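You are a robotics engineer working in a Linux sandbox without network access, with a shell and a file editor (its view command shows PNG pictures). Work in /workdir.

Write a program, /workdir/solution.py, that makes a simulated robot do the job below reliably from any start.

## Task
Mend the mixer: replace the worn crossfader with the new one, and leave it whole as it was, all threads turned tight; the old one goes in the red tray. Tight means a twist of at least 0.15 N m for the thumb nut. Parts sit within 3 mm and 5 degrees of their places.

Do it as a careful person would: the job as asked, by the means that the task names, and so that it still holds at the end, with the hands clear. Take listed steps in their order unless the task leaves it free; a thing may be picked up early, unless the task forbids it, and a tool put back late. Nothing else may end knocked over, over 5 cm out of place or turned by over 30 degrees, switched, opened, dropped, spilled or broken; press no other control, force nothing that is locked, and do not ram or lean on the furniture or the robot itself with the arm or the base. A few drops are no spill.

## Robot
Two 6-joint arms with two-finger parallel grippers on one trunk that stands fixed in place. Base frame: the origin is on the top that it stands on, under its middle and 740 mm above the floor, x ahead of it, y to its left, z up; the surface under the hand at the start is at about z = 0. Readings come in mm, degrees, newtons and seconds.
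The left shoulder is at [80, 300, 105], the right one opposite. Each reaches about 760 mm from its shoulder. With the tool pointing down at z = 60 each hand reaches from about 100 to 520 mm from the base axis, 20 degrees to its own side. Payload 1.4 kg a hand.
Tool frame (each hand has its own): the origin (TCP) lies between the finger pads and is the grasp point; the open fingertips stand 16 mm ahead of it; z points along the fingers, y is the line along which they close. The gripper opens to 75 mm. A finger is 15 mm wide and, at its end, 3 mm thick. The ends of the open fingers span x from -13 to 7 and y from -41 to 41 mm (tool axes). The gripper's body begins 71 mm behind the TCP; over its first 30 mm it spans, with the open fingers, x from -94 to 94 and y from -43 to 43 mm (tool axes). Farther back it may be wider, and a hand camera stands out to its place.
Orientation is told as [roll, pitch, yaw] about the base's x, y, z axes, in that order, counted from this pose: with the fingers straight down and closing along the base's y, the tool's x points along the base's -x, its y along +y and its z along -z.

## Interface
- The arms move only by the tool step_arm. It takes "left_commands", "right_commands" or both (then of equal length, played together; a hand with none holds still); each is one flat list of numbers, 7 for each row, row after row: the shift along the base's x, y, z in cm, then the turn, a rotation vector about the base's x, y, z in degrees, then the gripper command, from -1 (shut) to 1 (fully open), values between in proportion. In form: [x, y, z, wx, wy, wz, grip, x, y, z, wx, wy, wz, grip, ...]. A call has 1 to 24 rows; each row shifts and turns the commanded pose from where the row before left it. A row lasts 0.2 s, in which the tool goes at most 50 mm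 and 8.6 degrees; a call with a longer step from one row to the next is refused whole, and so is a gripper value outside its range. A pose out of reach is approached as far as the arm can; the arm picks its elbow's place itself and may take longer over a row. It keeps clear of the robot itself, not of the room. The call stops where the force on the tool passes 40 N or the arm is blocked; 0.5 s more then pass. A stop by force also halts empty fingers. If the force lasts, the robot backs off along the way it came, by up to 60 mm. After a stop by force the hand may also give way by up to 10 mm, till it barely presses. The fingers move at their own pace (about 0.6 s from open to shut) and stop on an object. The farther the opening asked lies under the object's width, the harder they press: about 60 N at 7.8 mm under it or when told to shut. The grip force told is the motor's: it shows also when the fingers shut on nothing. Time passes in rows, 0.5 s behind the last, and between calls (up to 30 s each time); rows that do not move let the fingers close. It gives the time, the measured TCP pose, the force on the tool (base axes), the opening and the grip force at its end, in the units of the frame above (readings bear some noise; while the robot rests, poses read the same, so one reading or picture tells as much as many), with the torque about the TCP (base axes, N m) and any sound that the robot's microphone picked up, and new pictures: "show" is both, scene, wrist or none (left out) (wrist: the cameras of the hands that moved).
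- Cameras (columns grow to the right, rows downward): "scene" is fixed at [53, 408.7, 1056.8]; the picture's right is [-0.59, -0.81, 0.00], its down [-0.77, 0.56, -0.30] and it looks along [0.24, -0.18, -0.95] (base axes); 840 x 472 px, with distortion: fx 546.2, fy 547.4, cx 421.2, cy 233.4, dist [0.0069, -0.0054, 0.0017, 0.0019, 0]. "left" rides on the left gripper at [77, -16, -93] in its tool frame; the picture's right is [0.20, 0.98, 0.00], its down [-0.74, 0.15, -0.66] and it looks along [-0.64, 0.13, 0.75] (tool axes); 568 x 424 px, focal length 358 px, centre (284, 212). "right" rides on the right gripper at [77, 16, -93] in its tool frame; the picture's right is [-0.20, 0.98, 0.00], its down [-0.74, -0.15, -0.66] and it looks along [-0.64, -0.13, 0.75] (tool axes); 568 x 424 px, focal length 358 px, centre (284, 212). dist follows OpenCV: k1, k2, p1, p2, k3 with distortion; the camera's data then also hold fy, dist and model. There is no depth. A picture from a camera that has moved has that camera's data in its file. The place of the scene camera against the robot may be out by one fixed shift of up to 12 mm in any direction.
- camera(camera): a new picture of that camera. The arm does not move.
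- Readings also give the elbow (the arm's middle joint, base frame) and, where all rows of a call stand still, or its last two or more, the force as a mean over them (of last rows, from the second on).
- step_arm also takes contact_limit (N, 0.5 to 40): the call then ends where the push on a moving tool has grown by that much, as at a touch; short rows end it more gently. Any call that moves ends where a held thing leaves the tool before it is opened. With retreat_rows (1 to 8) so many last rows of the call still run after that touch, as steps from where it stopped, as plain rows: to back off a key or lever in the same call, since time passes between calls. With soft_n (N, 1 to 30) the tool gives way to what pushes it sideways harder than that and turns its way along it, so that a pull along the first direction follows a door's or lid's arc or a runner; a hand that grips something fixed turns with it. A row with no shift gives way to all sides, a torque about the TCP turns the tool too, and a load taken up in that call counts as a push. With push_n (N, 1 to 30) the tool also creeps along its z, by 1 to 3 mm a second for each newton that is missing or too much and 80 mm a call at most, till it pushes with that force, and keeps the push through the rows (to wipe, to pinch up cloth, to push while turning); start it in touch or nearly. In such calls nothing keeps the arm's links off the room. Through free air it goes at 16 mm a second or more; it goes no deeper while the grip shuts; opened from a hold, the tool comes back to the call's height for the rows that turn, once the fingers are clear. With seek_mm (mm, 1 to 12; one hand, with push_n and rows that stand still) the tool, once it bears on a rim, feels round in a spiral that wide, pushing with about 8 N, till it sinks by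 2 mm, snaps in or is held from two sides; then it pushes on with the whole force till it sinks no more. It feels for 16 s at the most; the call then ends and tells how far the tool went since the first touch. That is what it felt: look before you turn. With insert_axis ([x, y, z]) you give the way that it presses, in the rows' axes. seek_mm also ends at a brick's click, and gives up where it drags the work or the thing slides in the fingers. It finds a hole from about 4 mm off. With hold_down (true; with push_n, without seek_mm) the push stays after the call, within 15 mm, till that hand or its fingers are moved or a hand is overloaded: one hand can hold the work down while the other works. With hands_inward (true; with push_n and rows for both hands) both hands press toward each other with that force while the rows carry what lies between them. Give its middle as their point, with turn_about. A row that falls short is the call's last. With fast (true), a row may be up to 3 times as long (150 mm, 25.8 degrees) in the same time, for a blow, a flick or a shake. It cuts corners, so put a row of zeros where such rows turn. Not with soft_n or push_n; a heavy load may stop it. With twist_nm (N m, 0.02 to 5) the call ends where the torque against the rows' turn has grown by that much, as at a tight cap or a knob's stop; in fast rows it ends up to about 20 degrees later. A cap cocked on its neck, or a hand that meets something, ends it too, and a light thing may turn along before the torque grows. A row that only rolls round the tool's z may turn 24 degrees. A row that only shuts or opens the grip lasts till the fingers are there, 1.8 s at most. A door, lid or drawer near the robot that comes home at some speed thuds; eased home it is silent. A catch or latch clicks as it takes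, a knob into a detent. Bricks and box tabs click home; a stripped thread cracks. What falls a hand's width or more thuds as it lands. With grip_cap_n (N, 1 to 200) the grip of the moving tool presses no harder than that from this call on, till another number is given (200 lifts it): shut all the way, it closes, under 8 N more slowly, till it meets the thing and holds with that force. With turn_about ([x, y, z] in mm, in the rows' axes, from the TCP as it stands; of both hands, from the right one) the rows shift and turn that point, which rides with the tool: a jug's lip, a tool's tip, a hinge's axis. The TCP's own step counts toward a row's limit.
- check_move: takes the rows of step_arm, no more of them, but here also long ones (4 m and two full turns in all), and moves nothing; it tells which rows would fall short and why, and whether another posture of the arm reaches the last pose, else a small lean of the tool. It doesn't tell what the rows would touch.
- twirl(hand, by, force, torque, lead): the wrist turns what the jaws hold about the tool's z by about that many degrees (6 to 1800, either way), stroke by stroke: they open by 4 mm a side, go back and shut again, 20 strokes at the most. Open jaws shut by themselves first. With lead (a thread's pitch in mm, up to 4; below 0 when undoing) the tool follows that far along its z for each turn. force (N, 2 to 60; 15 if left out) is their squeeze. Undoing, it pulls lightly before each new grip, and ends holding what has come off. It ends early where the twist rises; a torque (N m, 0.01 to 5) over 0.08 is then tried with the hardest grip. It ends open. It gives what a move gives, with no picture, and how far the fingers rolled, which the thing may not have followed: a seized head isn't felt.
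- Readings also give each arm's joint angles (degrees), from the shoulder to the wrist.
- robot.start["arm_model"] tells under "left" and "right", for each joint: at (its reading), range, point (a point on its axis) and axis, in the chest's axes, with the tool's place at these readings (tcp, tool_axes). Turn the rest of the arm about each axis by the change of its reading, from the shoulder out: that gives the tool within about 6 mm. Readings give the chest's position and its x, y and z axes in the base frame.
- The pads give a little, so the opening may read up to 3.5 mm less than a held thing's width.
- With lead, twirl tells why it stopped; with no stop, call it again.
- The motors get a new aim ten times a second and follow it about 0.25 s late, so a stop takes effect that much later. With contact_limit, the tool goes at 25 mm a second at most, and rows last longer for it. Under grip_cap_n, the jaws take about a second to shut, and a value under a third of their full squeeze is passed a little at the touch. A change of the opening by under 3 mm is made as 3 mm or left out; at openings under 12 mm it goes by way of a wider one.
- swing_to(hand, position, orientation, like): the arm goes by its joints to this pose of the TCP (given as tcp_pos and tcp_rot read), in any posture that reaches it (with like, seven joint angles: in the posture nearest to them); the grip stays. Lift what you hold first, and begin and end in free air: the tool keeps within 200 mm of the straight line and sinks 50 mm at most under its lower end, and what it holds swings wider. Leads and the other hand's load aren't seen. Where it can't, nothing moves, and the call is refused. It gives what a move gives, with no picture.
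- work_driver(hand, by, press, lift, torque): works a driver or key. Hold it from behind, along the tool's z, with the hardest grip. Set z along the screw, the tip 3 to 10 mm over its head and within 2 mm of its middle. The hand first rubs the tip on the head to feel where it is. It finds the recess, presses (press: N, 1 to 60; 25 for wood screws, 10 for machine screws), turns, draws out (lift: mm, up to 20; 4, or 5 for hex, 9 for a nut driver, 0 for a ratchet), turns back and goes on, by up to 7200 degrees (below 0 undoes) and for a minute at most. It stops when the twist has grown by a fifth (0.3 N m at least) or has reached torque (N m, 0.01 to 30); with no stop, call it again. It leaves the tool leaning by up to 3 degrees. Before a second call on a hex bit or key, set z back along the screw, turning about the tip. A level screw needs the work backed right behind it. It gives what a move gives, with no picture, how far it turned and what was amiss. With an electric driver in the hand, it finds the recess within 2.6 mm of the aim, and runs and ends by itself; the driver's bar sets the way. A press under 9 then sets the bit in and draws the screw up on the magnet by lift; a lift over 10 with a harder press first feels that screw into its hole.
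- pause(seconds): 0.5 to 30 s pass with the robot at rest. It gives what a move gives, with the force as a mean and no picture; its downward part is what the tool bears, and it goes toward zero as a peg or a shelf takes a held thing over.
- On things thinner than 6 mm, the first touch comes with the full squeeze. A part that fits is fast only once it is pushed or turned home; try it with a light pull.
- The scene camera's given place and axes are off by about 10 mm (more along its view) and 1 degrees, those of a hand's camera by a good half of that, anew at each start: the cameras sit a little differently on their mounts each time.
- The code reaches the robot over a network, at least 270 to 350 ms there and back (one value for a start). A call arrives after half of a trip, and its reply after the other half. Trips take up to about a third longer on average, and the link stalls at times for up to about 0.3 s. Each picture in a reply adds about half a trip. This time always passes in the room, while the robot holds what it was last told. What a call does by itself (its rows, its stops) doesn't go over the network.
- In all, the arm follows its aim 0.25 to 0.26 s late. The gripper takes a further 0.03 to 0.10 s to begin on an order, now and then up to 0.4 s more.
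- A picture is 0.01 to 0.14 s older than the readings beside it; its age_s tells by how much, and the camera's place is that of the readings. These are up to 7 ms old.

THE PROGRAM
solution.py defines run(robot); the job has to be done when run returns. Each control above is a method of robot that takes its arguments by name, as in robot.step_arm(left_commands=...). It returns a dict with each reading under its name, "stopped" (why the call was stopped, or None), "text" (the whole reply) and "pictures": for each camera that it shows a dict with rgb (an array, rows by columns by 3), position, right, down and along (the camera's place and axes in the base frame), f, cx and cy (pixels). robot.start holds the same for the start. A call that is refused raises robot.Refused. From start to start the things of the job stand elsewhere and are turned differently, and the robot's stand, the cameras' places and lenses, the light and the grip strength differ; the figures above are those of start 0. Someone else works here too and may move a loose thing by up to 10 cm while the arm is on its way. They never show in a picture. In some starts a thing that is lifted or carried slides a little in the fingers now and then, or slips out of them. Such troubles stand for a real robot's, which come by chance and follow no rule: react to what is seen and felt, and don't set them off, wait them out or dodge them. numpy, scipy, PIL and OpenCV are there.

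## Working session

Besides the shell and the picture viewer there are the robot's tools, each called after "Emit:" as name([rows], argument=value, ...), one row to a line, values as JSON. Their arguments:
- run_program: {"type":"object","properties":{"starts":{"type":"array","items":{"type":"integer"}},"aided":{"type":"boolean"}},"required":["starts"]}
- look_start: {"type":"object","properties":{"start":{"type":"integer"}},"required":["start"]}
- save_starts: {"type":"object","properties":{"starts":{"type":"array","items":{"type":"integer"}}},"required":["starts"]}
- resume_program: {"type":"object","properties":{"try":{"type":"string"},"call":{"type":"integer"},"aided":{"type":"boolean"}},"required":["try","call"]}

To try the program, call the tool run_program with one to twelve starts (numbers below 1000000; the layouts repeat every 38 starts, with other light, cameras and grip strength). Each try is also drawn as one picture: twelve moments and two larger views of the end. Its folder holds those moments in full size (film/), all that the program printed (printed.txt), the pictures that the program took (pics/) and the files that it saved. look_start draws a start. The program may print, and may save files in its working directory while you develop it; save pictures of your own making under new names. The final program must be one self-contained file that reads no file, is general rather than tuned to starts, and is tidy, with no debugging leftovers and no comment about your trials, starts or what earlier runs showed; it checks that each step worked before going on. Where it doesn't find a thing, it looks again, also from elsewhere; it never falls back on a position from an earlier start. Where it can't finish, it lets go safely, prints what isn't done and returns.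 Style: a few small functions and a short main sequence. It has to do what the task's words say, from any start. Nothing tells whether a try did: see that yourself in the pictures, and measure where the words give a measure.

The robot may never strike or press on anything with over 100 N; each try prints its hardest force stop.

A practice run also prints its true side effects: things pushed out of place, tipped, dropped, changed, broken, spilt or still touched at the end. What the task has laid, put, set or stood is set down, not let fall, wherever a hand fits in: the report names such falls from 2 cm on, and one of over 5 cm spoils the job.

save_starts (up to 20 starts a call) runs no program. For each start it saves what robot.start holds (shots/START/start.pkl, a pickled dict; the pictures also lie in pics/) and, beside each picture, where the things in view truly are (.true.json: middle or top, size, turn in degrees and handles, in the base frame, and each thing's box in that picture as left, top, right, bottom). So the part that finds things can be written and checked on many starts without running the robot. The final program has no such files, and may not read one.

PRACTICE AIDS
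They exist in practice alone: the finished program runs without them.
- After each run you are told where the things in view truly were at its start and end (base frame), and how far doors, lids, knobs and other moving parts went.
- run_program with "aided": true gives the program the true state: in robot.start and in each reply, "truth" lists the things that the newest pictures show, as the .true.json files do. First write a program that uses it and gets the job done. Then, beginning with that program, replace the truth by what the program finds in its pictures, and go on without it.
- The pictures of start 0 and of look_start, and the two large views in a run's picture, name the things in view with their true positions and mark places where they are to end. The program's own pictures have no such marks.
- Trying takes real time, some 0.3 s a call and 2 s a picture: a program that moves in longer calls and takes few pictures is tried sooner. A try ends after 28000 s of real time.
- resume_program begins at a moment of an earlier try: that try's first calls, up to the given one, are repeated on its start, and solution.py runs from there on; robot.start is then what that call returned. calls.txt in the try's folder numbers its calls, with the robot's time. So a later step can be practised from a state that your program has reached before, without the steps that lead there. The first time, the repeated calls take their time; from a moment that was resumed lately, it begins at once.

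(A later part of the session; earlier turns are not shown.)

```bash
cd /workdir; cat src/40_arm.py src/50_things.py
```

```text
# ---------------------------------------------------------------- the arms

SHOULDER, UPPER_ARM, FOREARM, WRIST_LINK, HAND = (20, 0, 105), 264, 252.2, 75, (44, 0, 164)
SHAKE = np.array([-0.5, 0.5, -0.5, 1, -1, -1])
STILL = np.zeros(6)
FELL_SHORT = "a pose is out of reach"


class Arm:
    """An arm's reach, readings and moves. A posture lists its joints' angles from the base out."""

    def __init__(self, robot, side):
        self.robot, self.side, self.reply, self.opening, self.sounds = robot, side, robot.start, 75, ""
        foot = np.add(robot.start["arm_model"][side]["point"][0], robot.start["chest position"])
        self.base = pose(*foot[:2])
        self.inward = -np.sign(foot[1])
        swing = sorted((173 * self.inward, -148 * self.inward))
        self.limits = np.array([swing, (-88, 118), (10, 161), (-74, 101.5), (-88, 88), (-118, 118)]).T
        self.mount = inv(self.tool) @ camera_pose(robot.start["pictures"][side])
        self.aim, self.droop, self.residue, self.hitch = self.tool, STILL, STILL, None

    def read(self, name):
        return self.reply[f"{self.side}_{name}"]

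    @property
    def tool(self):
        return pose(*self.read("tcp_pos"), *self.read("tcp_rot")) @ DOWN

    def tool_at(self, posture):
        swing, shoulder, elbow, wrist, sway, roll = posture
        return (self.base @ pose(yaw=swing) @ pose(*SHOULDER, pitch=shoulder) @ pose(z=UPPER_ARM, pitch=elbow)
                @ pose(z=FOREARM, pitch=wrist) @ pose(z=WRIST_LINK, roll=sway) @ pose(yaw=roll) @ pose(*HAND))

    def posture(self, tools):
        wrists = inv(self.base) @ np.asarray(tools) @ inv(pose(*HAND))
        x, y, z = np.moveaxis(wrists[..., :3, 3], -1, 0)
        swing = np.arctan2(y, x)
        cos, sin = np.cos(swing)[..., None], np.sin(swing)[..., None]
        outward = cos * wrists[..., 0, :3] + sin * wrists[..., 1, :3]
        across = cos * wrists[..., 1, :3] - sin * wrists[..., 0, :3]
        pitch = np.arctan2(outward[..., 2], wrists[..., 2, 2]) % (2 * np.pi)
        far = np.hypot(x, y) - SHOULDER[0] - WRIST_LINK * np.sin(pitch)
        high = z - SHOULDER[2] - WRIST_LINK * np.cos(pitch)
        elbow = np.arccos(np.clip((far ** 2 + high ** 2 - UPPER_ARM ** 2 - FOREARM ** 2) / (2 * UPPER_ARM * FOREARM), -1, 1))
        shoulder = np.arctan2(far, high) - np.arctan2(FOREARM * np.sin(elbow), UPPER_ARM + FOREARM * np.cos(elbow))
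        sway, roll = np.arcsin(np.clip(-across[..., 2], -1, 1)), np.arctan2(across[..., 0], across[..., 1])
        return np.degrees(np.stack([swing, shoulder, elbow, pitch - shoulder - elbow, sway, roll], -1))

    def slack(self, tools):
        """How many degrees the joints have to spare at these poses; below 0 they are out of reach."""
        posture = self.posture(tools)
        return np.minimum(posture - self.limits[0], self.limits[1] - posture).min(-1)

    def commands(self, steps):
        rows = [np.r_[step[:3] / 10, step[3:], self.opening / 37.5 - 1] for step in steps]
        return {f"{self.side}_commands": np.ravel(rows).tolist()}

    def reaches(self, path, onward=()):
        """Whether the rest of the robot lets the arm follow a path and go on through a few more poses."""
        picks = np.unique(np.linspace(0, len(path) - 1, 24 - len(onward)).round().astype(int))
        steps = steps_along([self.tool, *np.array(path)[picks], *onward])
        try:
            return "would meet" not in self.robot.check_move(**self.commands(steps))["text"]
        except self.robot.Refused:
            return True

    def play(self, steps, look=False, **options):
        """Runs steps of shift and turn; tells whether they ran to their end.

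        Rows count in tenths of a mm and of a degree, so what rounding leaves over is carried on.
        """
        sums = self.residue + np.cumsum(steps, 0)
        steps, self.residue = np.diff(sums.round(1), axis=0, prepend=0), sums[-1] - sums[-1].round(1)
        for first in range(0, len(steps), 24):
            part, show = steps[first:first + 24], "wrist" if look and first + 24 >= len(steps) else "none"
            try:
                self.reply = self.robot.step_arm(**self.commands(part), show=show, **options)
            except self.robot.Refused as refusal:
                raise Trouble(f"a move was refused ({refusal})")
            self.sounds += str(self.reply.get("heard"))
            self.hitch = self.reply["stopped"] or ("out of reach" in self.reply["text"] and FELL_SHORT)
            self.aim = self.tool if self.hitch else reduce(stepped, part, self.aim)
            if self.hitch:
                return False
        return True

    def run(self, steps, look=False, **options):
        if not self.play(steps, look, **options):
            raise Trouble(self.hitch)

    def relax(self, lower=0):
        """Takes the aim back to where the tool is, or a little lower, so that it hardly presses."""
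        self.play(split(step_between(self.aim, pose(z=-lower) @ stepped(self.tool, self.droop)), 8))

    def free_joints(self):
        """Takes a joint that is stuck at its end off it, by one small turn about the fingertips."""
        if self.slack(self.aim) < 0.5:
            turns = 5 * np.r_[np.eye(6)[3:], -np.eye(6)[3:]]
            self.play([max(turns, key=lambda turn: self.slack(stepped(self.aim, turn)))])

    def aims(self, postures):
        return [self.tool_at(posture) for posture in np.clip(postures, self.limits[0] + 0.5, self.limits[1] - 0.5)]

    def follow(self, path, look=False, settle=False, pace=35):
        """Moves through poses; settle ends with a fading shake, which takes the joints' friction out."""
        postures = self.posture(path) + self.posture(self.aim) - self.posture(self.tool)
        steps = [row for step in steps_along([self.aim, *self.aims(postures)]) for row in split(step, pace)]
        if settle:
            shares = np.r_[0, np.linspace(1, 0, 9) * (-1) ** np.arange(9)]
            steps += steps_along(self.aims(postures[-1] + np.outer(shares, SHAKE)))
        self.run(steps + [STILL] * look, look)
        if settle:
            self.droop = step_between(self.tool, self.aim)

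    def rise(self, height, pace=6):
        """Moves the aim up or down; tells how far the tool followed."""
        before = self.tool[2, 3]
        self.run(split(np.r_[0, 0, height, 0, 0, 0], pace))
        return self.tool[2, 3] - before

    def set_opening(self, opening, **options):
        self.opening = min(opening, 75)
        self.play([STILL], **options)

    def swept(self, start, goal):
        """The poses on the way from one pose to another when all joints turn evenly."""
        first, last = self.posture([start, goal])
        count = int(np.abs(last - first).max() / 5) + 2
        return [self.tool_at(posture) for posture in np.linspace(first, last, count)[1:]]

    def bearing(self, point):
        x, y, _ = apply(inv(self.base), point)
        return np.degrees(np.arctan2(y, x)), np.hypot(x, y)

    def lookout(self, swing, radius=120):
        """A high pose near the arm's foot, with the camera looking outward."""
        return self.base @ pose(yaw=np.clip(swing, *self.limits[:, 0] * 0.95)) @ pose(radius, 0, 150) @ DOWN

    def scan(self, swings):
        """The views from lookouts at these swings toward the other arm."""
        views = []
        for swing in swings:
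            self.follow(self.swept(self.tool, self.lookout(swing * self.inward)), look=True)
            views.append(self.view())
        return views

    def view(self):
        if self.side not in self.reply["pictures"]:
            self.play([STILL], look=True)
        hand = fingers(self.read("finger_gap")) + PALM
        return View(self.reply["pictures"][self.side], self.tool @ self.mount, [(hand, self.tool)])

    def calibrate(self, views):
        """Corrects the camera's mount by the open fingers, which stand out in the mean of these views."""
        mean = View({**self.robot.start["pictures"][self.side], "rgb": np.mean([v.rgb for v in views], 0)}, self.mount)
        trials = [fit(mean, fingers(75), pose(4 * k, 0, -5 * k), (5, 5, 5, 0.3, 0.3, 0.3), search=30) for k in (-1, 0, 1)]
        self.mount = inv(max(trials, key=lambda trial: trial[1])[0]) @ self.mount
        for view in views:
            view.camera = view.hand[0][1] @ self.mount


def split(step, pace):
    count = int(max(norm(step[:3]) / pace, norm(step[3:]) / 8)) + 1
    return [step / count] * count


# ---------------------------------------------------------------- the things of the job

UPRIGHT = pose()
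LYING = pose(0, -11, 10, roll=-90)
HALF_TURNS, ANY_TURN = (0, 180), range(0, 360, 15)


@dataclass
class Grip:
    """A pose of the hand on a thing. Its cost grows when it has failed; stroke is how far it turns a nut."""
    pose: np.ndarray
    width: float
    lean: float
    cost: float = 0
    stroke: float = 0


def grips(tips, yaws, width, leans=(0, 10, -10, 20, -20, 30, -30), frame=UPRIGHT, cants=(0,)):
    """Grips with the fingertips at a point, leaning about the line along which they close or canted across it."""
    return [Grip(frame @ pose(*tips, cant, 0, yaw) @ pose(pitch=lean) @ pose(z=16) @ DOWN, width, abs(lean) + 3 * abs(cant))
            for yaw in yaws for lean in leans for cant in cants]


class Thing:
    """Something on the bench. Its frame lies in the middle of its foot.

    turns are those that leave it looking the same, rests the ways it can lie; seat is its place in
    the mixer, and entry the height over the seat at which it still hangs free. body is its look in
    the fingers' shadow, hued what stands out from the mat by its hue, and slip how far it may be
    off in a grip, along and about the tool's axes.
    """
    shape = body = hued = tint = seat = place = None
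    grips, turns, rests, entry, sag, raised, least_score = (), HALF_TURNS, (UPRIGHT,), 0, 0, 0, 0.6
    slip = (2, 0.1, 0.5, 0.05, 1, 0.05)

    def __init__(self, name, size, **traits):
        self.name, self.size = name, np.array(size, float)
        vars(self).update(traits)

    @property
    def small(self):
        """Whether the thing is too small for one picture to tell its distance."""
        return self.size.max() < 40

    @property
    def level(self):
        return apply(self.place, self.points)[:, 2].min()

    def patch(self, rest):
        """The middle and the extent of what shows in the thing's tint when it rests that way."""
        if self.hued and self.small:
            return np.array([0, 0, self.size[2]]), self.size * 0.8
        return apply(rest, (0, 0, self.size[2] / 2)), np.abs(rest[:3, :3]) @ self.size

    @property
    def points(self):
        xs, ys = (np.linspace(-length / 2, length / 2, int(length / 30) + 2) for length in self.size[:2])
        return np.array([(x, y, z) for x in xs for y in ys for z in (0, self.size[2])])

    def distance(self, points):
        return outside(points, self.place, self.size)


def outside(points, place, size):
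    """How far points lie outside a box that stands at a place."""
    beyond = np.abs(apply(inv(place @ pose(z=size[2] / 2)), points)) - np.divide(size, 2)
    return norm(np.maximum(beyond, 0), axis=-1) + np.minimum(beyond.max(-1), 0)


def cap(name, colour, seat):
    ways = grips((0, 0, 5), (0, 180), 13.5) + grips((0, 0, 5), (90, 270), 23.4)
    body, stripe = block(0, 0, 0.3, 17.8, 23.4, 13.4, colour), face(oblong(0, 0, 18.1, 21.5, 2.5), WHITE)
    return Thing(name, (24, 14, 18), shape=body + stripe, body=body, tint=colour, grips=ways, seat=seat, entry=13)


def nut(name, seat):
    ways = [replace(grip, stroke=stroke, cost=cost) for stroke, cost in ((135, 0), (75, 25)) for grip in grips((0, 0, 6), ANY_TURN, 23.4)]
    top = face(circle(0, 0, 15.65, 23, 24), GREY)
    return Thing(name, (24, 24, 16), shape=nut_shape(), hued=top, tint=BLACK, grips=ways, seat=seat, entry=19, turns=ANY_TURN)


def crossfader(name, colour, tint):
    """Its grips: upright across its width, lying across its height, and lying by its lever."""
    shape = fader_shape(colour)
    ways = grips((0, 0, 9), HALF_TURNS, 19.1) + grips((0, 19.5, 7.5), [90], 7.8, [37], inv(LYING))
    for x, yaw in ((17, 0), (-17, 180)):
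        ways += grips((x, 0, 5), [yaw], 21.4, frame=inv(LYING))
        ways += grips((x, 0, 10), [yaw], 23.5, range(-24, 25, 8), inv(LYING), (14, -14, 19, -19, 24, -24))
    return Thing(name, (84, 20, 22), shape=shape, hued=shape, tint=tint, grips=ways, seat=pose(0, -107, 35),
                 entry=16, rests=(UPRIGHT, LYING), slip=(2, 0.1, 2, 0.05, 2, 0.05))


def red_tray():
    return Thing("red tray", (150, 110, 25), shape=tray_shape(), tint=RED)


class Mixer(Thing):
    """The case with the parts that sit on it."""

    def __init__(self):
        super().__init__("mixer", (220, 300, 81), tint=SILVER, turns=[0], least_score=0.25, case=case_shape())
        ribs = grips((-94.3, 9, 6), (90, 270), 11.6) + grips((94.3, 9, 6), (90, 270), 11.6)
        self.plate = Thing("face plate", (218, 147, 20), shape=plate_shape(), tint=SILVER, grips=ribs, turns=[0],
                           seat=pose(0, -75, 58), entry=23, sag=10, least_score=0.25, slip=(2, 0.5, 2, 1.5, 4, 1))
        self.caps = [cap("left cap", BLACK, pose(-36, -38, 63)), cap("right cap", BLACK, pose(36, -38, 63)),
                     cap("red cap", RED, pose(0, -107, 63, yaw=90))]
        self.nuts = [nut("left nut", pose(-85, -122, 61)), nut("right nut", pose(85, -122, 61))]
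        self.fader = crossfader("worn crossfader", BEIGE, SILVER)
        self.parts = [self.fader, self.plate, *self.nuts, *self.caps]

    @property
    def shape(self):
        hidden = self.parts[:1] if self.plate in self.parts else []
        return self.case + total(part.shape.at(pose(z=part.raised) @ part.seat) for part in self.parts if part not in hidden)

    def patch(self, rest):
        return self.plate.patch(self.plate.seat @ pose(z=-7))

    def distance(self, points):
        boxes = ((0, (220, 300, 61)), (-75, (200, 125, 81)), (82, (120, 110, 76)))
        return np.min([outside(points, self.place @ pose(y=y), size) for y, size in boxes], 0)


# ---------------------------------------------------------------- finding things

def merit(view, shape, place, others):
    """How well a shape's pixels have the right tints, each tint counting for itself; less where few of them show."""
    colours, _, owner = render(view, [(shape.shaded(place, 0), place), *view.hand, *others])
    colours, (red, blue, green, light, dark) = colours[owner == 0], view.tints[:, owner == 0]
    wanted = np.r_[tints_of(colours) & colours.any(1), [~colours.any(1)]]
    right = [red, blue, green, np.maximum(light, 0.6 * dark), np.maximum(dark, 0.4 * light), ~green]
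    counts = wanted.sum(1)
    shares = (wanted * right).sum(1) / np.sqrt(counts + 20)
    return shares.sum() / (counts / np.sqrt(counts + 20) + 0.1).sum() * min(len(colours) / 3000, 1) ** 0.15


def sightings(view, thing, others, middle, radius):
    """The poses at which a patch of the thing's tint and size shows best, with their scores."""
    votes = view.votes(thing.tint, others)
    for rest in thing.rests:
        centre, extent = thing.patch(rest)
        cell = max(extent[:2].min() / 20, radius / 200)
        inner = (extent[:2] / cell / 2).round().astype(int) * 2 + 1
        outer = inner + 2 * (inner.min() // 4 + 1)
        peaks = []
        for yaw in range(0, 180, 6):
            corner = pose(*middle[:2], middle[2] + centre[2], yaw=yaw) @ pose(-radius, -radius)
            grid = view.overhead(votes, corner, cell, int(2 * radius / cell))
            inside, around = (cv2.boxFilter(grid, -1, box.tolist(), None, (-1, -1), False, cv2.BORDER_CONSTANT) for box in (inner, outer))
            scores = inside / inner.prod() - 0.5 * (around - inside) / (outer.prod() - inner.prod())
            for _ in range(3):
                _, score, _, spot = cv2.minMaxLoc(scores)
                peaks.append((score, corner @ pose(*np.multiply(spot, cell))))
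                cv2.circle(scores, spot, int(inner.max()), -1, -1)
        kept = []
        for score, place in sorted(peaks, key=lambda peak: -peak[0]):
            known = [norm((place - k)[:2, 3]) < 0.6 * extent.max() and abs(place[0, :2] @ k[0, :2]) > 0.7 for k in kept]
            if score > thing.least_score and len(kept) < 4 and not any(known):
                kept.append(place)
                flips = [0] if 180 in thing.turns and rest is UPRIGHT else HALF_TURNS
                yield from ((score, place @ pose(yaw=flip) @ pose(*-centre) @ rest) for flip in flips)


def measure(view, thing, guess, doubt, others, search, centre=UPRIGHT):
    """The pose of a thing near a guess, and how sure it is (0 to 1).

    doubt tells how far the guess may be off at a centre on the thing: across, up, in tilt and in turn.
    A picture hardly tells the distance of a small thing or the roll of a slim one, so these are kept.
    """
    guess, shape = guess @ centre, thing.shape.at(inv(centre))
    (across, up, tilt, turn), upright = doubt, np.abs(guess[2, :3])
    up, tilt = 0.1 if thing.small else up, np.where([np.delete(thing.size, k).max() < 40 for k in range(3)], 0.1, tilt)
    spread = np.r_[across + (up - across) * upright, tilt + (turn - tilt) * upright]
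    trials = []
    for image, look in [(view, shape)] + ([(view.hues, thing.hued)] if thing.hued else []):
        place, quality = fit(image, look, guess, spread, view.hand + others, search)
        trials.append((place @ inv(centre), quality * merit(view, look, place, others)))
    return max(trials, key=lambda trial: trial[1])


def find(views, thing, others=()):
    """The pose at which a thing is most surely seen in these views, or None. Likely poses count more."""
    others, middle, radius, trials = list(others), (250, 0, 0), 600, []
    if thing.place is not None:
        middle, radius = np.r_[thing.place[:2, 3], thing.level], 130 + thing.size.max() / 2
        trials = [(1.15, thing.place, view) for view in views]
    found = [(score, place, view) for view in views for score, place in sightings(view, thing, others, middle, radius)]
    for _, place, view in sorted(found, key=lambda entry: -entry[0])[:40]:
        if thing.place is None:
            trials.append((1.15 if place[2, 2] < 0.5 else 1, place, view))
        else:
            trials.append((1 if norm(place[:2, 3] - middle[:2]) < 25 + thing.size.max() else 0.6, place, view))
    best = (0, None)
    for weight, place, view in trials:
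        place, score = measure(view, thing, place, (20, 7, 1.5, 7), others, 24)
        if score > 0.15:
            place, score = measure(view, thing, place, (20, 7, 1.5, 7), others, 8)
        if score > 0.3:
            best = max(best, (weight * score, place), key=lambda trial: trial[0])
    return best[1]
```

```bash
cd /workdir; cat src/55_bench.py src/60_hand.py
```

```text
# ---------------------------------------------------------------- room on the bench

class Site(namedtuple("Site", "places bonus host")):
    """Places to choose from, in the frame of the thing that hosts them, if any."""

    @property
    def frame(self):
        return self.host.place if self.host else UPRIGHT


def robot_parts(arm, other):
    """What one arm has to keep clear of: the camera's mast, its own foot and the other arm at rest."""
    mast = [Thing("mast", size, place=pose(-40, -5)) for size in ((100, 100, 70), (50, 50, 800))]
    return mast + [Thing("foot", (80, 80, 135), place=arm.base), Thing("arm", (260, 120, 600), place=other.base @ pose(70))]


class Bench:
    """Where the mat is free, and how far points are from what is known or may be in the way."""
    CORNER, CELL, COUNT = np.array([-600, -900]), 5, 360

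    def __init__(self, views, things, fixtures):
        self.things, self.fixtures = things, fixtures
        known = [(thing.shape, thing.place) for thing in things]
        across, along = np.meshgrid(*[np.arange(self.COUNT) * self.CELL] * 2)
        self.cells = np.dstack([across + self.CORNER[0], along + self.CORNER[1], 0 * across])
        tally = np.zeros(across.shape)
        for view in views:
            ahead = apply(inv(view.camera), self.cells)[..., 2] > 0
            weight = 1 / (1 + (norm(self.cells[..., :2] - view.camera[:2, 3], axis=-1) / 250) ** 4) if view.hand else 0.04
            tally += ahead * weight * view.overhead(view.votes(MAT, known), pose(*self.CORNER), self.CELL, self.COUNT)
        mat = cv2.medianBlur((tally > 0.05).astype(np.uint8), 3) > 0
        beside = self.room(self.cells[..., None, :])
        self.mat, self.open = self.depth(mat), self.depth(mat | (beside < 50) | ((beside < 150) & (tally > -0.05)))

    def depth(self, region):
        """How far each cell lies inside a region; below 0 outside it."""
        inside, outside = (cv2.distanceTransform(part.astype(np.uint8), cv2.DIST_L2, 5) for part in (region, ~region))
        return (inside - outside) * self.CELL

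    def least(self, chart, points):
        cells = np.clip((points[..., :2] - self.CORNER) / self.CELL + 0.5, 0, self.COUNT - 1).astype(int)
        return chart[cells[..., 1], cells[..., 0]].min(-1)

    def room(self, points, skipped=()):
        return np.min([thing.distance(points).min(-1) for thing in self.things + self.fixtures if thing not in skipped], 0)

    def comfort(self, points, skipped=()):
        """Up to 25 for sets of points well clear of everything; below 0 where they may touch."""
        room = np.minimum(self.room(points, skipped) - 5, 25)
        return np.minimum(room, 5) + np.clip(room - 5, 0, 20) * 0.5 * (1 + np.clip(self.least(self.open, points) / 30, -1, 1))

    def spots(self, thing, rest, base, near):
        """The places on the mat around an arm's base at which a thing would lie well, best near a point."""
        cells = self.cells[::4, ::4][self.mat[::4, ::4] > thing.size.min() / 2 + 12]
        cells = cells[norm(cells - base[:3, 3], axis=1) < 480]
        places = np.tile([pose(yaw=yaw) @ rest for yaw in range(0, 360, 15)], (len(cells), 1, 1, 1))
        places[..., :3, 3] += cells[:, None]
        places = places.reshape(-1, 4, 4)
        points = apply(places, thing.points)
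        margin = np.minimum(self.least(self.mat, points), self.room(points, [thing]) - 10)
        offsets = (places[:, :2, 3] - base[:2, 3]) @ (1, 1j)
        swings = np.abs(np.angle(offsets / ((near[:2] - base[:2, 3]) @ (1, 1j)), deg=True))
        handy = np.interp(np.abs(offsets), (100, 200, 380, 480), (0, 10, 10, 2)) - np.interp(swings, (50, 180), (0, 25))
        bonus = np.minimum(margin, 35) + handy - 0.03 * norm(places[:, :2, 3] - near[:2], axis=1)
        return Site(places[margin > 10], bonus[margin > 10], None)


# ---------------------------------------------------------------- taking and setting down

PLAY, HOVER = 18, 60
CLOSE, NEAR, ROUGH = ((3, 3, 1, 1.5), 8), ((5, 4, 2, 4), 20), ((15, 10, 3, 4), 44)


def hand_points(gap):
    """Points on the outside of the hand and wrist, in the tool's frame; the first four are its tips."""
    fingers_side = np.linspace([(x, gap / 2 + 3, 16) for x in (-6.5, 6.8)], [(x, gap / 2 + 25, -66) for x in (-78, 6.8)], 5)
    body = [(x, 43, -71) for x in (-94, -47, 47, 94)] + [(100, 35, -115), (-85, 35, -170), (0, 35, -170), (-44, 35, -250)]
    side = np.r_[fingers_side.reshape(-1, 3), body]
    return np.stack([side, side * (1, -1, 1)], 1).reshape(-1, 3)


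def levelled(thing):
    """A thing's place without the errors in its tilt and height."""
    up = thing.place[:3, np.abs(thing.place[2, :3]).argmax()]
    place = stepped(thing.place, np.r_[0, 0, 0, np.degrees(np.cross(up * np.sign(up[2]), (0, 0, 1)))])
    return pose(z=-apply(place, thing.points)[:, 2].min()) @ place


class Hand:
    """Plans grips and routes for one arm, measures things with its camera and knows what it holds."""

    def __init__(self, arm, bench, mixer):
        self.arm, self.bench, self.mixer = arm, bench, mixer
        self.held = self.grip = self.as_taken = self.in_hand = None
        self.barred = []

    def place_of(self, thing):
        if thing is self.held:
            return self.arm.tool @ self.in_hand
        return self.mixer.place @ pose(z=thing.raised) @ thing.seat if thing in self.mixer.parts else thing.place

    def seats(self, thing):
        return Site(np.array([thing.seat @ pose(yaw=turn) for turn in thing.turns]), 0, self.mixer)

    def spots(self, thing, rest=UPRIGHT):
        """The places on the mat for a thing; those in the room that the face plate will need count less."""
        plate = self.mixer.plate
        site = self.bench.spots(thing, rest, self.arm.base, apply(self.mixer.place, (0, -75, 0)))
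        kept = thing is not plate and plate in self.mixer.parts and self.best(plate, self.spots(plate))
        if kept:
            site.bonus[:] -= np.interp(outside(apply(site.places, thing.points), kept[1], plate.size).min(-1), (25, 50), (40, 0))
        return site

    def site_of(self, thing):
        return Site(thing.seat[None], 0, self.mixer) if thing in self.mixer.parts else Site(levelled(thing)[None], 0, None)

    def tools(self, thing, site, grip):
        """The hand's poses for a grip at a site's places; for a nut on its stud, all through a stroke."""
        turns = np.linspace(0, -grip.stroke, 4) if site.host is self.mixer and grip.stroke else [0]
        places = levelled(site.host) @ site.places if site.host else site.places
        return np.array([places @ pose(yaw=turn) @ grip.pose for turn in turns])

    def rate(self, thing, site, grip):
        """How well the hand can hold a thing with this grip at a site's places; -inf where it can't."""
        tools = self.tools(thing, site, grip)
        slack = [self.arm.slack(pose(z=lift) @ tools) for lift in (0, 20, 45, 75)]
        reach = np.min([*slack[0], *slack[1], slack[2][0] + 4 if site.host else slack[1][0]], 0) - 2
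        usable = (reach > 0) & (tools[0, :, 2, 2] < -0.66)
        for barred in self.barred:
            usable &= norm(apply(tools[[0, -1]], np.eye(3) * 100) - apply(barred, np.eye(3) * 100), axis=-1).max((0, 2)) > 15
        points = apply(tools[:, usable], hand_points(grip.width + PLAY))
        comfort = np.minimum(self.bench.comfort(points, [thing, site.host]), 2 * self.bench.room(points[..., 16:, :], [thing]) - 8)
        comfort[points[..., 4:, 2].min(-1) < 6] = -1
        crowding = np.interp(self.bench.room(points, self.bench.things), (0, 70), (25, 0))
        if not site.host:
            crowding += np.interp(self.bench.least(self.bench.open, points), (-20, 50), (25, 0))
        scores = np.full(len(usable), -np.inf)
        scores[usable] = np.where(comfort > 0, comfort - crowding, -np.inf).min(0)
        scores += np.interp(reach, (0, 5, 25), (0, 15, 18)) + np.clip(slack[2][0], -6, 0) + np.clip(slack[3][0], -3, 3) + site.bonus - 0.25 * grip.lean
        if site.host is self.mixer:
            scores -= 0.06 * norm(apply(tools, [(-130, 0, 0)])[..., 0, :2] - self.mixer.place[:2, 3], axis=-1).mean(0)
        return scores

    def ease(self, thing, grip):
        """How well the hand can take a thing from where it is."""
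        return self.rate(thing, self.site_of(thing), grip)[0] - grip.cost

    def before(self, thing, site, later):
        """A site whose places also count by how well the thing can go on from them to a later one."""
        ways = [grip for grip in thing.grips if (site.places[:1] @ grip.pose)[:, 2, 2].sum() < 0 and grip.lean < 40]
        bonus = np.max([self.rate(thing, site, grip) + self.rate(thing, later, grip).max(initial=-np.inf) for grip in ways], 0)
        return Site(site.places[bonus > -np.inf], bonus[bonus > -np.inf], None)

    def best(self, thing, site):
        """The grip and the place of a site that suit each other best, or None."""
        if thing is self.held:
            ways = [(0, self.grip)]
        else:
            ways = [(self.ease(thing, grip), grip) for grip in thing.grips]
        best, limit = (-np.inf, None), 46 + np.max(site.bonus, initial=-99)
        for score, grip in sorted(ways, key=lambda way: -way[0]):
            if score + limit - 0.25 * grip.lean > best[0] + 1 and len(site.places):
                scores = score + self.rate(thing, site, grip)
                best = max(best, (scores.max(), (grip, site.places[scores.argmax()])), key=lambda option: option[0])
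        return best[1]

    def gets_to(self, thing, site, grip):
        """Asks the robot whether its body is in the way of a grip, and bars the grip there if so."""
        tools = self.tools(thing, site, grip)[:, 0]
        if self.route(self.above(tools[0], HOVER), tools):
            return True
        self.barred.append(tools[[0, -1], None])
        return False

    def choose(self, thing, site):
        """The best grip and place that the arm gets to, or None."""
        for _ in range(50):
            choice = self.best(thing, site)
            if choice is None:
                return None
            grip, goal = choice[0], Site(choice[1][None], 0, site.host)
            if (thing is self.held or self.gets_to(thing, self.site_of(thing), grip)) and self.gets_to(thing, goal, grip):
                return choice
        return None

    def plan(self, thing, site):
        choice = self.choose(thing, site)
        if choice is None:
            raise Trouble(f"there is no way to move the {thing.name}")
        return choice

    def above(self, tool, height):
        """The pose that far over another, or as far over it as the arm reaches."""
        options = [pose(z=lift) @ tool for lift in np.arange(height, 0, -5)]
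        return next((option for option in options if self.arm.slack(option) > 2), tool)

    def climb(self, tool, points, height):
        """Two poses that lift the points over a height: straight up, then by the shoulder."""
        top = high = self.above(tool, height - apply(tool, points)[:, 2].min())
        for lift in range(2, 30, 2):
            if apply(high, points)[:, 2].min() < height - 2:
                high = self.arm.tool_at(self.arm.posture(top) - (0, lift, 0, 0, 0, 0))
        return [top, high]

    def route(self, goal, onward=()):
        """The best way to a pose, over everything on the bench, that the robot's body allows; or None."""
        arm, routes = self.arm, []
        load = apply(self.in_hand, self.held.points) if self.held else np.zeros((1, 3))
        points = np.r_[hand_points(arm.opening), load]
        for height in (108, 145):
            first, last = self.climb(arm.tool, points, height), self.climb(goal, points, height)[::-1]
            swings = arm.posture([arm.tool, goal])[:, 0]
            for radius in (None, 230, 175, 120):
                stops = first + [arm.lookout(swing, radius) for swing in swings if radius] + last
                path = np.array([stops[0]] + [step for a, b in zip(stops, stops[1:]) for step in arm.swept(a, b)])
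                off_arm = norm(apply(inv(arm.base) @ path, load)[..., :2], axis=-1).min(-1) - 60
                comfort = np.minimum(self.bench.comfort(apply(path, points)), off_arm)
                routes.append((comfort.min() + comfort.mean() - 0.1 * len(path), [*path, goal]))
        ranked = sorted(routes, key=lambda route: -route[0])
        return next((path for _, path in ranked if arm.reaches(path, onward)), None)

    def travel(self, goal):
        """Goes to a pose, and ends with a picture; where the arm falls short, it plans anew from there."""
        for tries_left in (2, 1, 0):
            path = self.route(goal)
            if path is None:
                raise Trouble("the robot's body is in the way")
            try:
                return self.arm.follow(path, look=True, settle=True)
            except Trouble:
                if self.arm.hitch is not FELL_SHORT or not tries_left:
                    raise
                self.arm.free_joints()

    @property
    def resting(self):
        return not self.held and norm(self.arm.tool - self.arm.lookout(0)) < 15

    def rest(self):
        if not self.resting:
            self.travel(self.arm.lookout(0))

    def surroundings(self, skipped):
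        things = [thing for thing in [*self.bench.things, self.held] if thing not in (None, skipped)]
        return [(thing.shape, self.place_of(thing)) for thing in things]

    def track(self, thing, scope=CLOSE, least=0.2):
        """Measures a loose thing, or the mixer around a part's seat, close to where it was."""
        subject, centre = (thing, UPRIGHT) if thing in self.bench.things else (self.mixer, thing.seat)
        place, score = measure(self.arm.view(), subject, subject.place, scope[0], self.surroundings(subject), scope[1], centre)
        if score > least:
            subject.place = place
        return score > least

    def locate(self, thing):
        """Finds a loose thing again, from here or else from elsewhere."""
        old = thing.place
        for view in self.views_of(old[:3, 3]):
            place = find([view], thing, self.surroundings(thing))
            if place is not None:
                turns = thing.turns if place[2, 2] > 0.9 else [0]
                thing.place = min((place @ pose(yaw=turn) for turn in turns), key=lambda new: norm(new[:3, :3] - old[:3, :3]))
                return
        raise Trouble(f"the {thing.name} is not to be seen")

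    def views_of(self, point):
        yield self.arm.view()
        self.arm.opening = self.arm.opening if self.held else 75
        swing, radius = self.arm.bearing(point)
        for nearer, aside in ((110, 0), (170, 60), (170, -60), (50, 70), (50, -70)):
            path = self.route(self.arm.lookout(swing + np.degrees(aside / radius), np.clip(radius - nearer, 120, 290)))
            if path:
                self.arm.follow(path, look=True, settle=True)
                yield self.arm.view()

    def inspect(self):
        """Measures how the held thing sits in the fingers, whose shadow hides what is printed on it."""
        view, shape = self.arm.view(), (self.held.body or self.held.shape).at(self.as_taken)
        others = view.hand + self.surroundings(self.held)
        for search, least in ((0, 0.4), (30, 0.5)):
            place, quality = fit(view, shape, self.arm.tool, self.held.slip, others, search, 100)
            if quality > least:
                self.in_hand = inv(self.arm.tool) @ place @ self.as_taken
                return

    def confirm(self, thing):
        """Measures a loose thing or a part's seat anew; tells whether it is about where it was."""
        subject = thing if thing in self.bench.things else self.mixer
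        old, tool = subject.place, self.arm.tool
        if subject is not self.mixer or not self.track(thing, ROUGH, 0.35):
            self.locate(subject)
        change = step_between(old, subject.place)
        return norm(change[:2]) < 20 and norm(change[3:]) < 15 and norm(self.arm.tool - tool) < 2

    def hover(self, thing, tool, height=HOVER):
        """Brings the hand over a pose on a thing; tells whether the thing is about where it was."""
        self.travel(self.above(self.place_of(thing) @ tool, height))
        return self.confirm(thing)

    def approach(self, thing, site):
        """Brings the open hand over a thing that is to go to a site; gives the grip for it."""
        for _ in range(4):
            self.grip = self.plan(thing, site)[0]
            self.arm.opening = self.grip.width + PLAY
            if self.hover(thing, self.grip.pose):
                return self.grip
        raise Trouble(f"the {thing.name} is never where it was")

    def feel_level(self, thing, grip):
        """Touches the mat on both sides of a small thing, to learn how far from the camera it was seen."""
        sight = apply(thing.place, (0, 0, 10)) - (self.arm.tool @ self.arm.mount)[:3, 3]
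        self.arm.follow([pose(z=18) @ thing.place @ grip], settle=True, pace=12)
        if not self.push(-5, 70, lambda lag: lag > 8):
            raise Trouble(f"there is nothing under the {thing.name}")
        level = apply(self.arm.tool, hand_points(self.arm.opening)[:4])[:, 2].min()
        thing.place = pose(*sight * (level - thing.level) / sight[2]) @ thing.place
        self.arm.relax(-6)

    def close_in(self, thing, grip, height=25):
        """Brings the open fingers around a thing, from a height, till they get no closer."""
        misses = [np.inf]
        for back in (height, 0, 0, 0, 0):
            self.arm.follow([self.place_of(thing) @ grip @ pose(z=-back)], look=True, settle=True, pace=12)
            if not self.track(thing, NEAR if back else CLOSE):
                raise Trouble(f"the {thing.name} is not where it was")
            miss = step_between(self.arm.tool, self.place_of(thing) @ grip)
            misses.append(norm(miss[:3]))
            if (misses[-1] < 1.3 and norm(miss[3:]) < 2) or (len(misses) > 3 and misses[-1] > 0.8 * misses[-2]):
                break
        if misses[-1] > 4:
            raise Trouble(f"the fingers do not get around the {thing.name}")

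    def shut(self, thing, grip):
        """Shuts the fingers, which square the thing up and centre it between them."""
        offset = to_twist(inv(self.arm.tool) @ self.place_of(thing) @ grip.pose)
        self.grip, self.as_taken = grip, to_pose(offset * (1, 0, 1, 0, 1, 0)) @ inv(grip.pose)
        self.arm.set_opening(0, grip_cap_n=200)
        if not self.grips_it():
            raise Trouble(f"the fingers missed the {thing.name}")

    def grips_it(self):
        return self.arm.opening == 0 and abs(self.arm.read("finger_gap") - self.grip.width) < 2.5

    def hold(self, thing):
        (self.mixer.parts if thing in self.mixer.parts else self.bench.things).remove(thing)
        self.held, self.in_hand = thing, self.as_taken

    def pick_up(self, thing, site):
        grip = self.approach(thing, site)
        if thing.small:
            self.feel_level(thing, grip.pose)
        self.close_in(thing, grip.pose, 8 if thing.small else 25)
        self.shut(thing, grip)
        self.hold(thing)
        self.arm.follow([self.above(self.arm.tool, 45 + thing.sag)], pace=10)

    def push(self, step, most, done):
        """Moves the aim up or down in steps, with the hand kept straight, till done(lag); tells if so."""
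        arm, start = self.arm, self.arm.tool
        for aim in np.arange(step, np.sign(step) * (most + 1), step):
            ran = arm.play([np.r_[0, 0, step, np.clip(0.8 * step_between(arm.tool, start)[3:], -1, 1)]])
            if done(abs(aim - (arm.tool[2, 3] - start[2, 3]))):
                return True
            if not ran:
                raise Trouble(arm.hitch)
        return False

    def let_go(self, seated=False):
        """Opens the fingers, rises and takes a picture."""
        if self.held:
            self.held.place = self.place_of(self.held)
            (self.mixer.parts if seated else self.bench.things).append(self.held)
            self.held = None
        if self.arm.opening == 0:
            self.arm.set_opening(max(self.grip.width, self.arm.read("finger_gap")) + PLAY)
        self.arm.follow([self.above(self.arm.tool, 50)], look=True, pace=12)

    def carry(self, site):
        """Brings the held thing over the best of a site's places, and gives that place."""
        for _ in range(4):
            place, old = self.plan(self.held, site)[1], site.frame
            self.travel(self.above(old @ place @ inv(self.in_hand), 50))
            self.inspect()
            if not site.host or self.held is self.mixer.plate or self.confirm(self.held if site.host is self.mixer else site.host):
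                return place
        raise Trouble(f"the {site.host.name} is never where it was")

    def lower(self):
        """Lets the held thing down till something bears it, lets go, and looks how it lies."""
        thing = self.held
        if not self.push(-5, 160, lambda lag: lag > 8 + thing.sag):
            raise Trouble(f"there is nothing under the {thing.name}")
        self.arm.relax(3 + thing.sag)
        self.let_go()
        thing.place = pose(z=thing.level) @ levelled(thing)
        self.locate(thing)

    def set_down(self, site):
        place = self.carry(site)
        self.arm.follow([self.above(site.frame @ place @ inv(self.in_hand), 18 + self.held.sag)], settle=True, pace=12)
        self.lower()

    def put_aside(self):
        """Sets the held thing down on the mat, or right here if the arm gets to no free place."""
        for rest in sorted(self.held.rests, key=lambda rest: -rest[2, :3] @ self.place_of(self.held)[2, :3]):
            site = self.spots(self.held, rest)
            if self.choose(self.held, site):
                return self.set_down(site)
        self.lower()

    def recover(self):
        """Gets clear after a step went wrong; puts down what the fingers hold, and looks for what has left them."""
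        if self.resting:
            return
        thing = self.held
        if self.grip:
            self.grip.cost += 6
        self.arm.relax()
        self.arm.free_joints()
        if thing and self.grips_it():
            self.arm.follow([self.above(self.arm.tool, 30)], pace=8)
            return self.put_aside()
        self.let_go()
        if thing:
            thing.place = levelled(thing)
            self.locate(thing)
```

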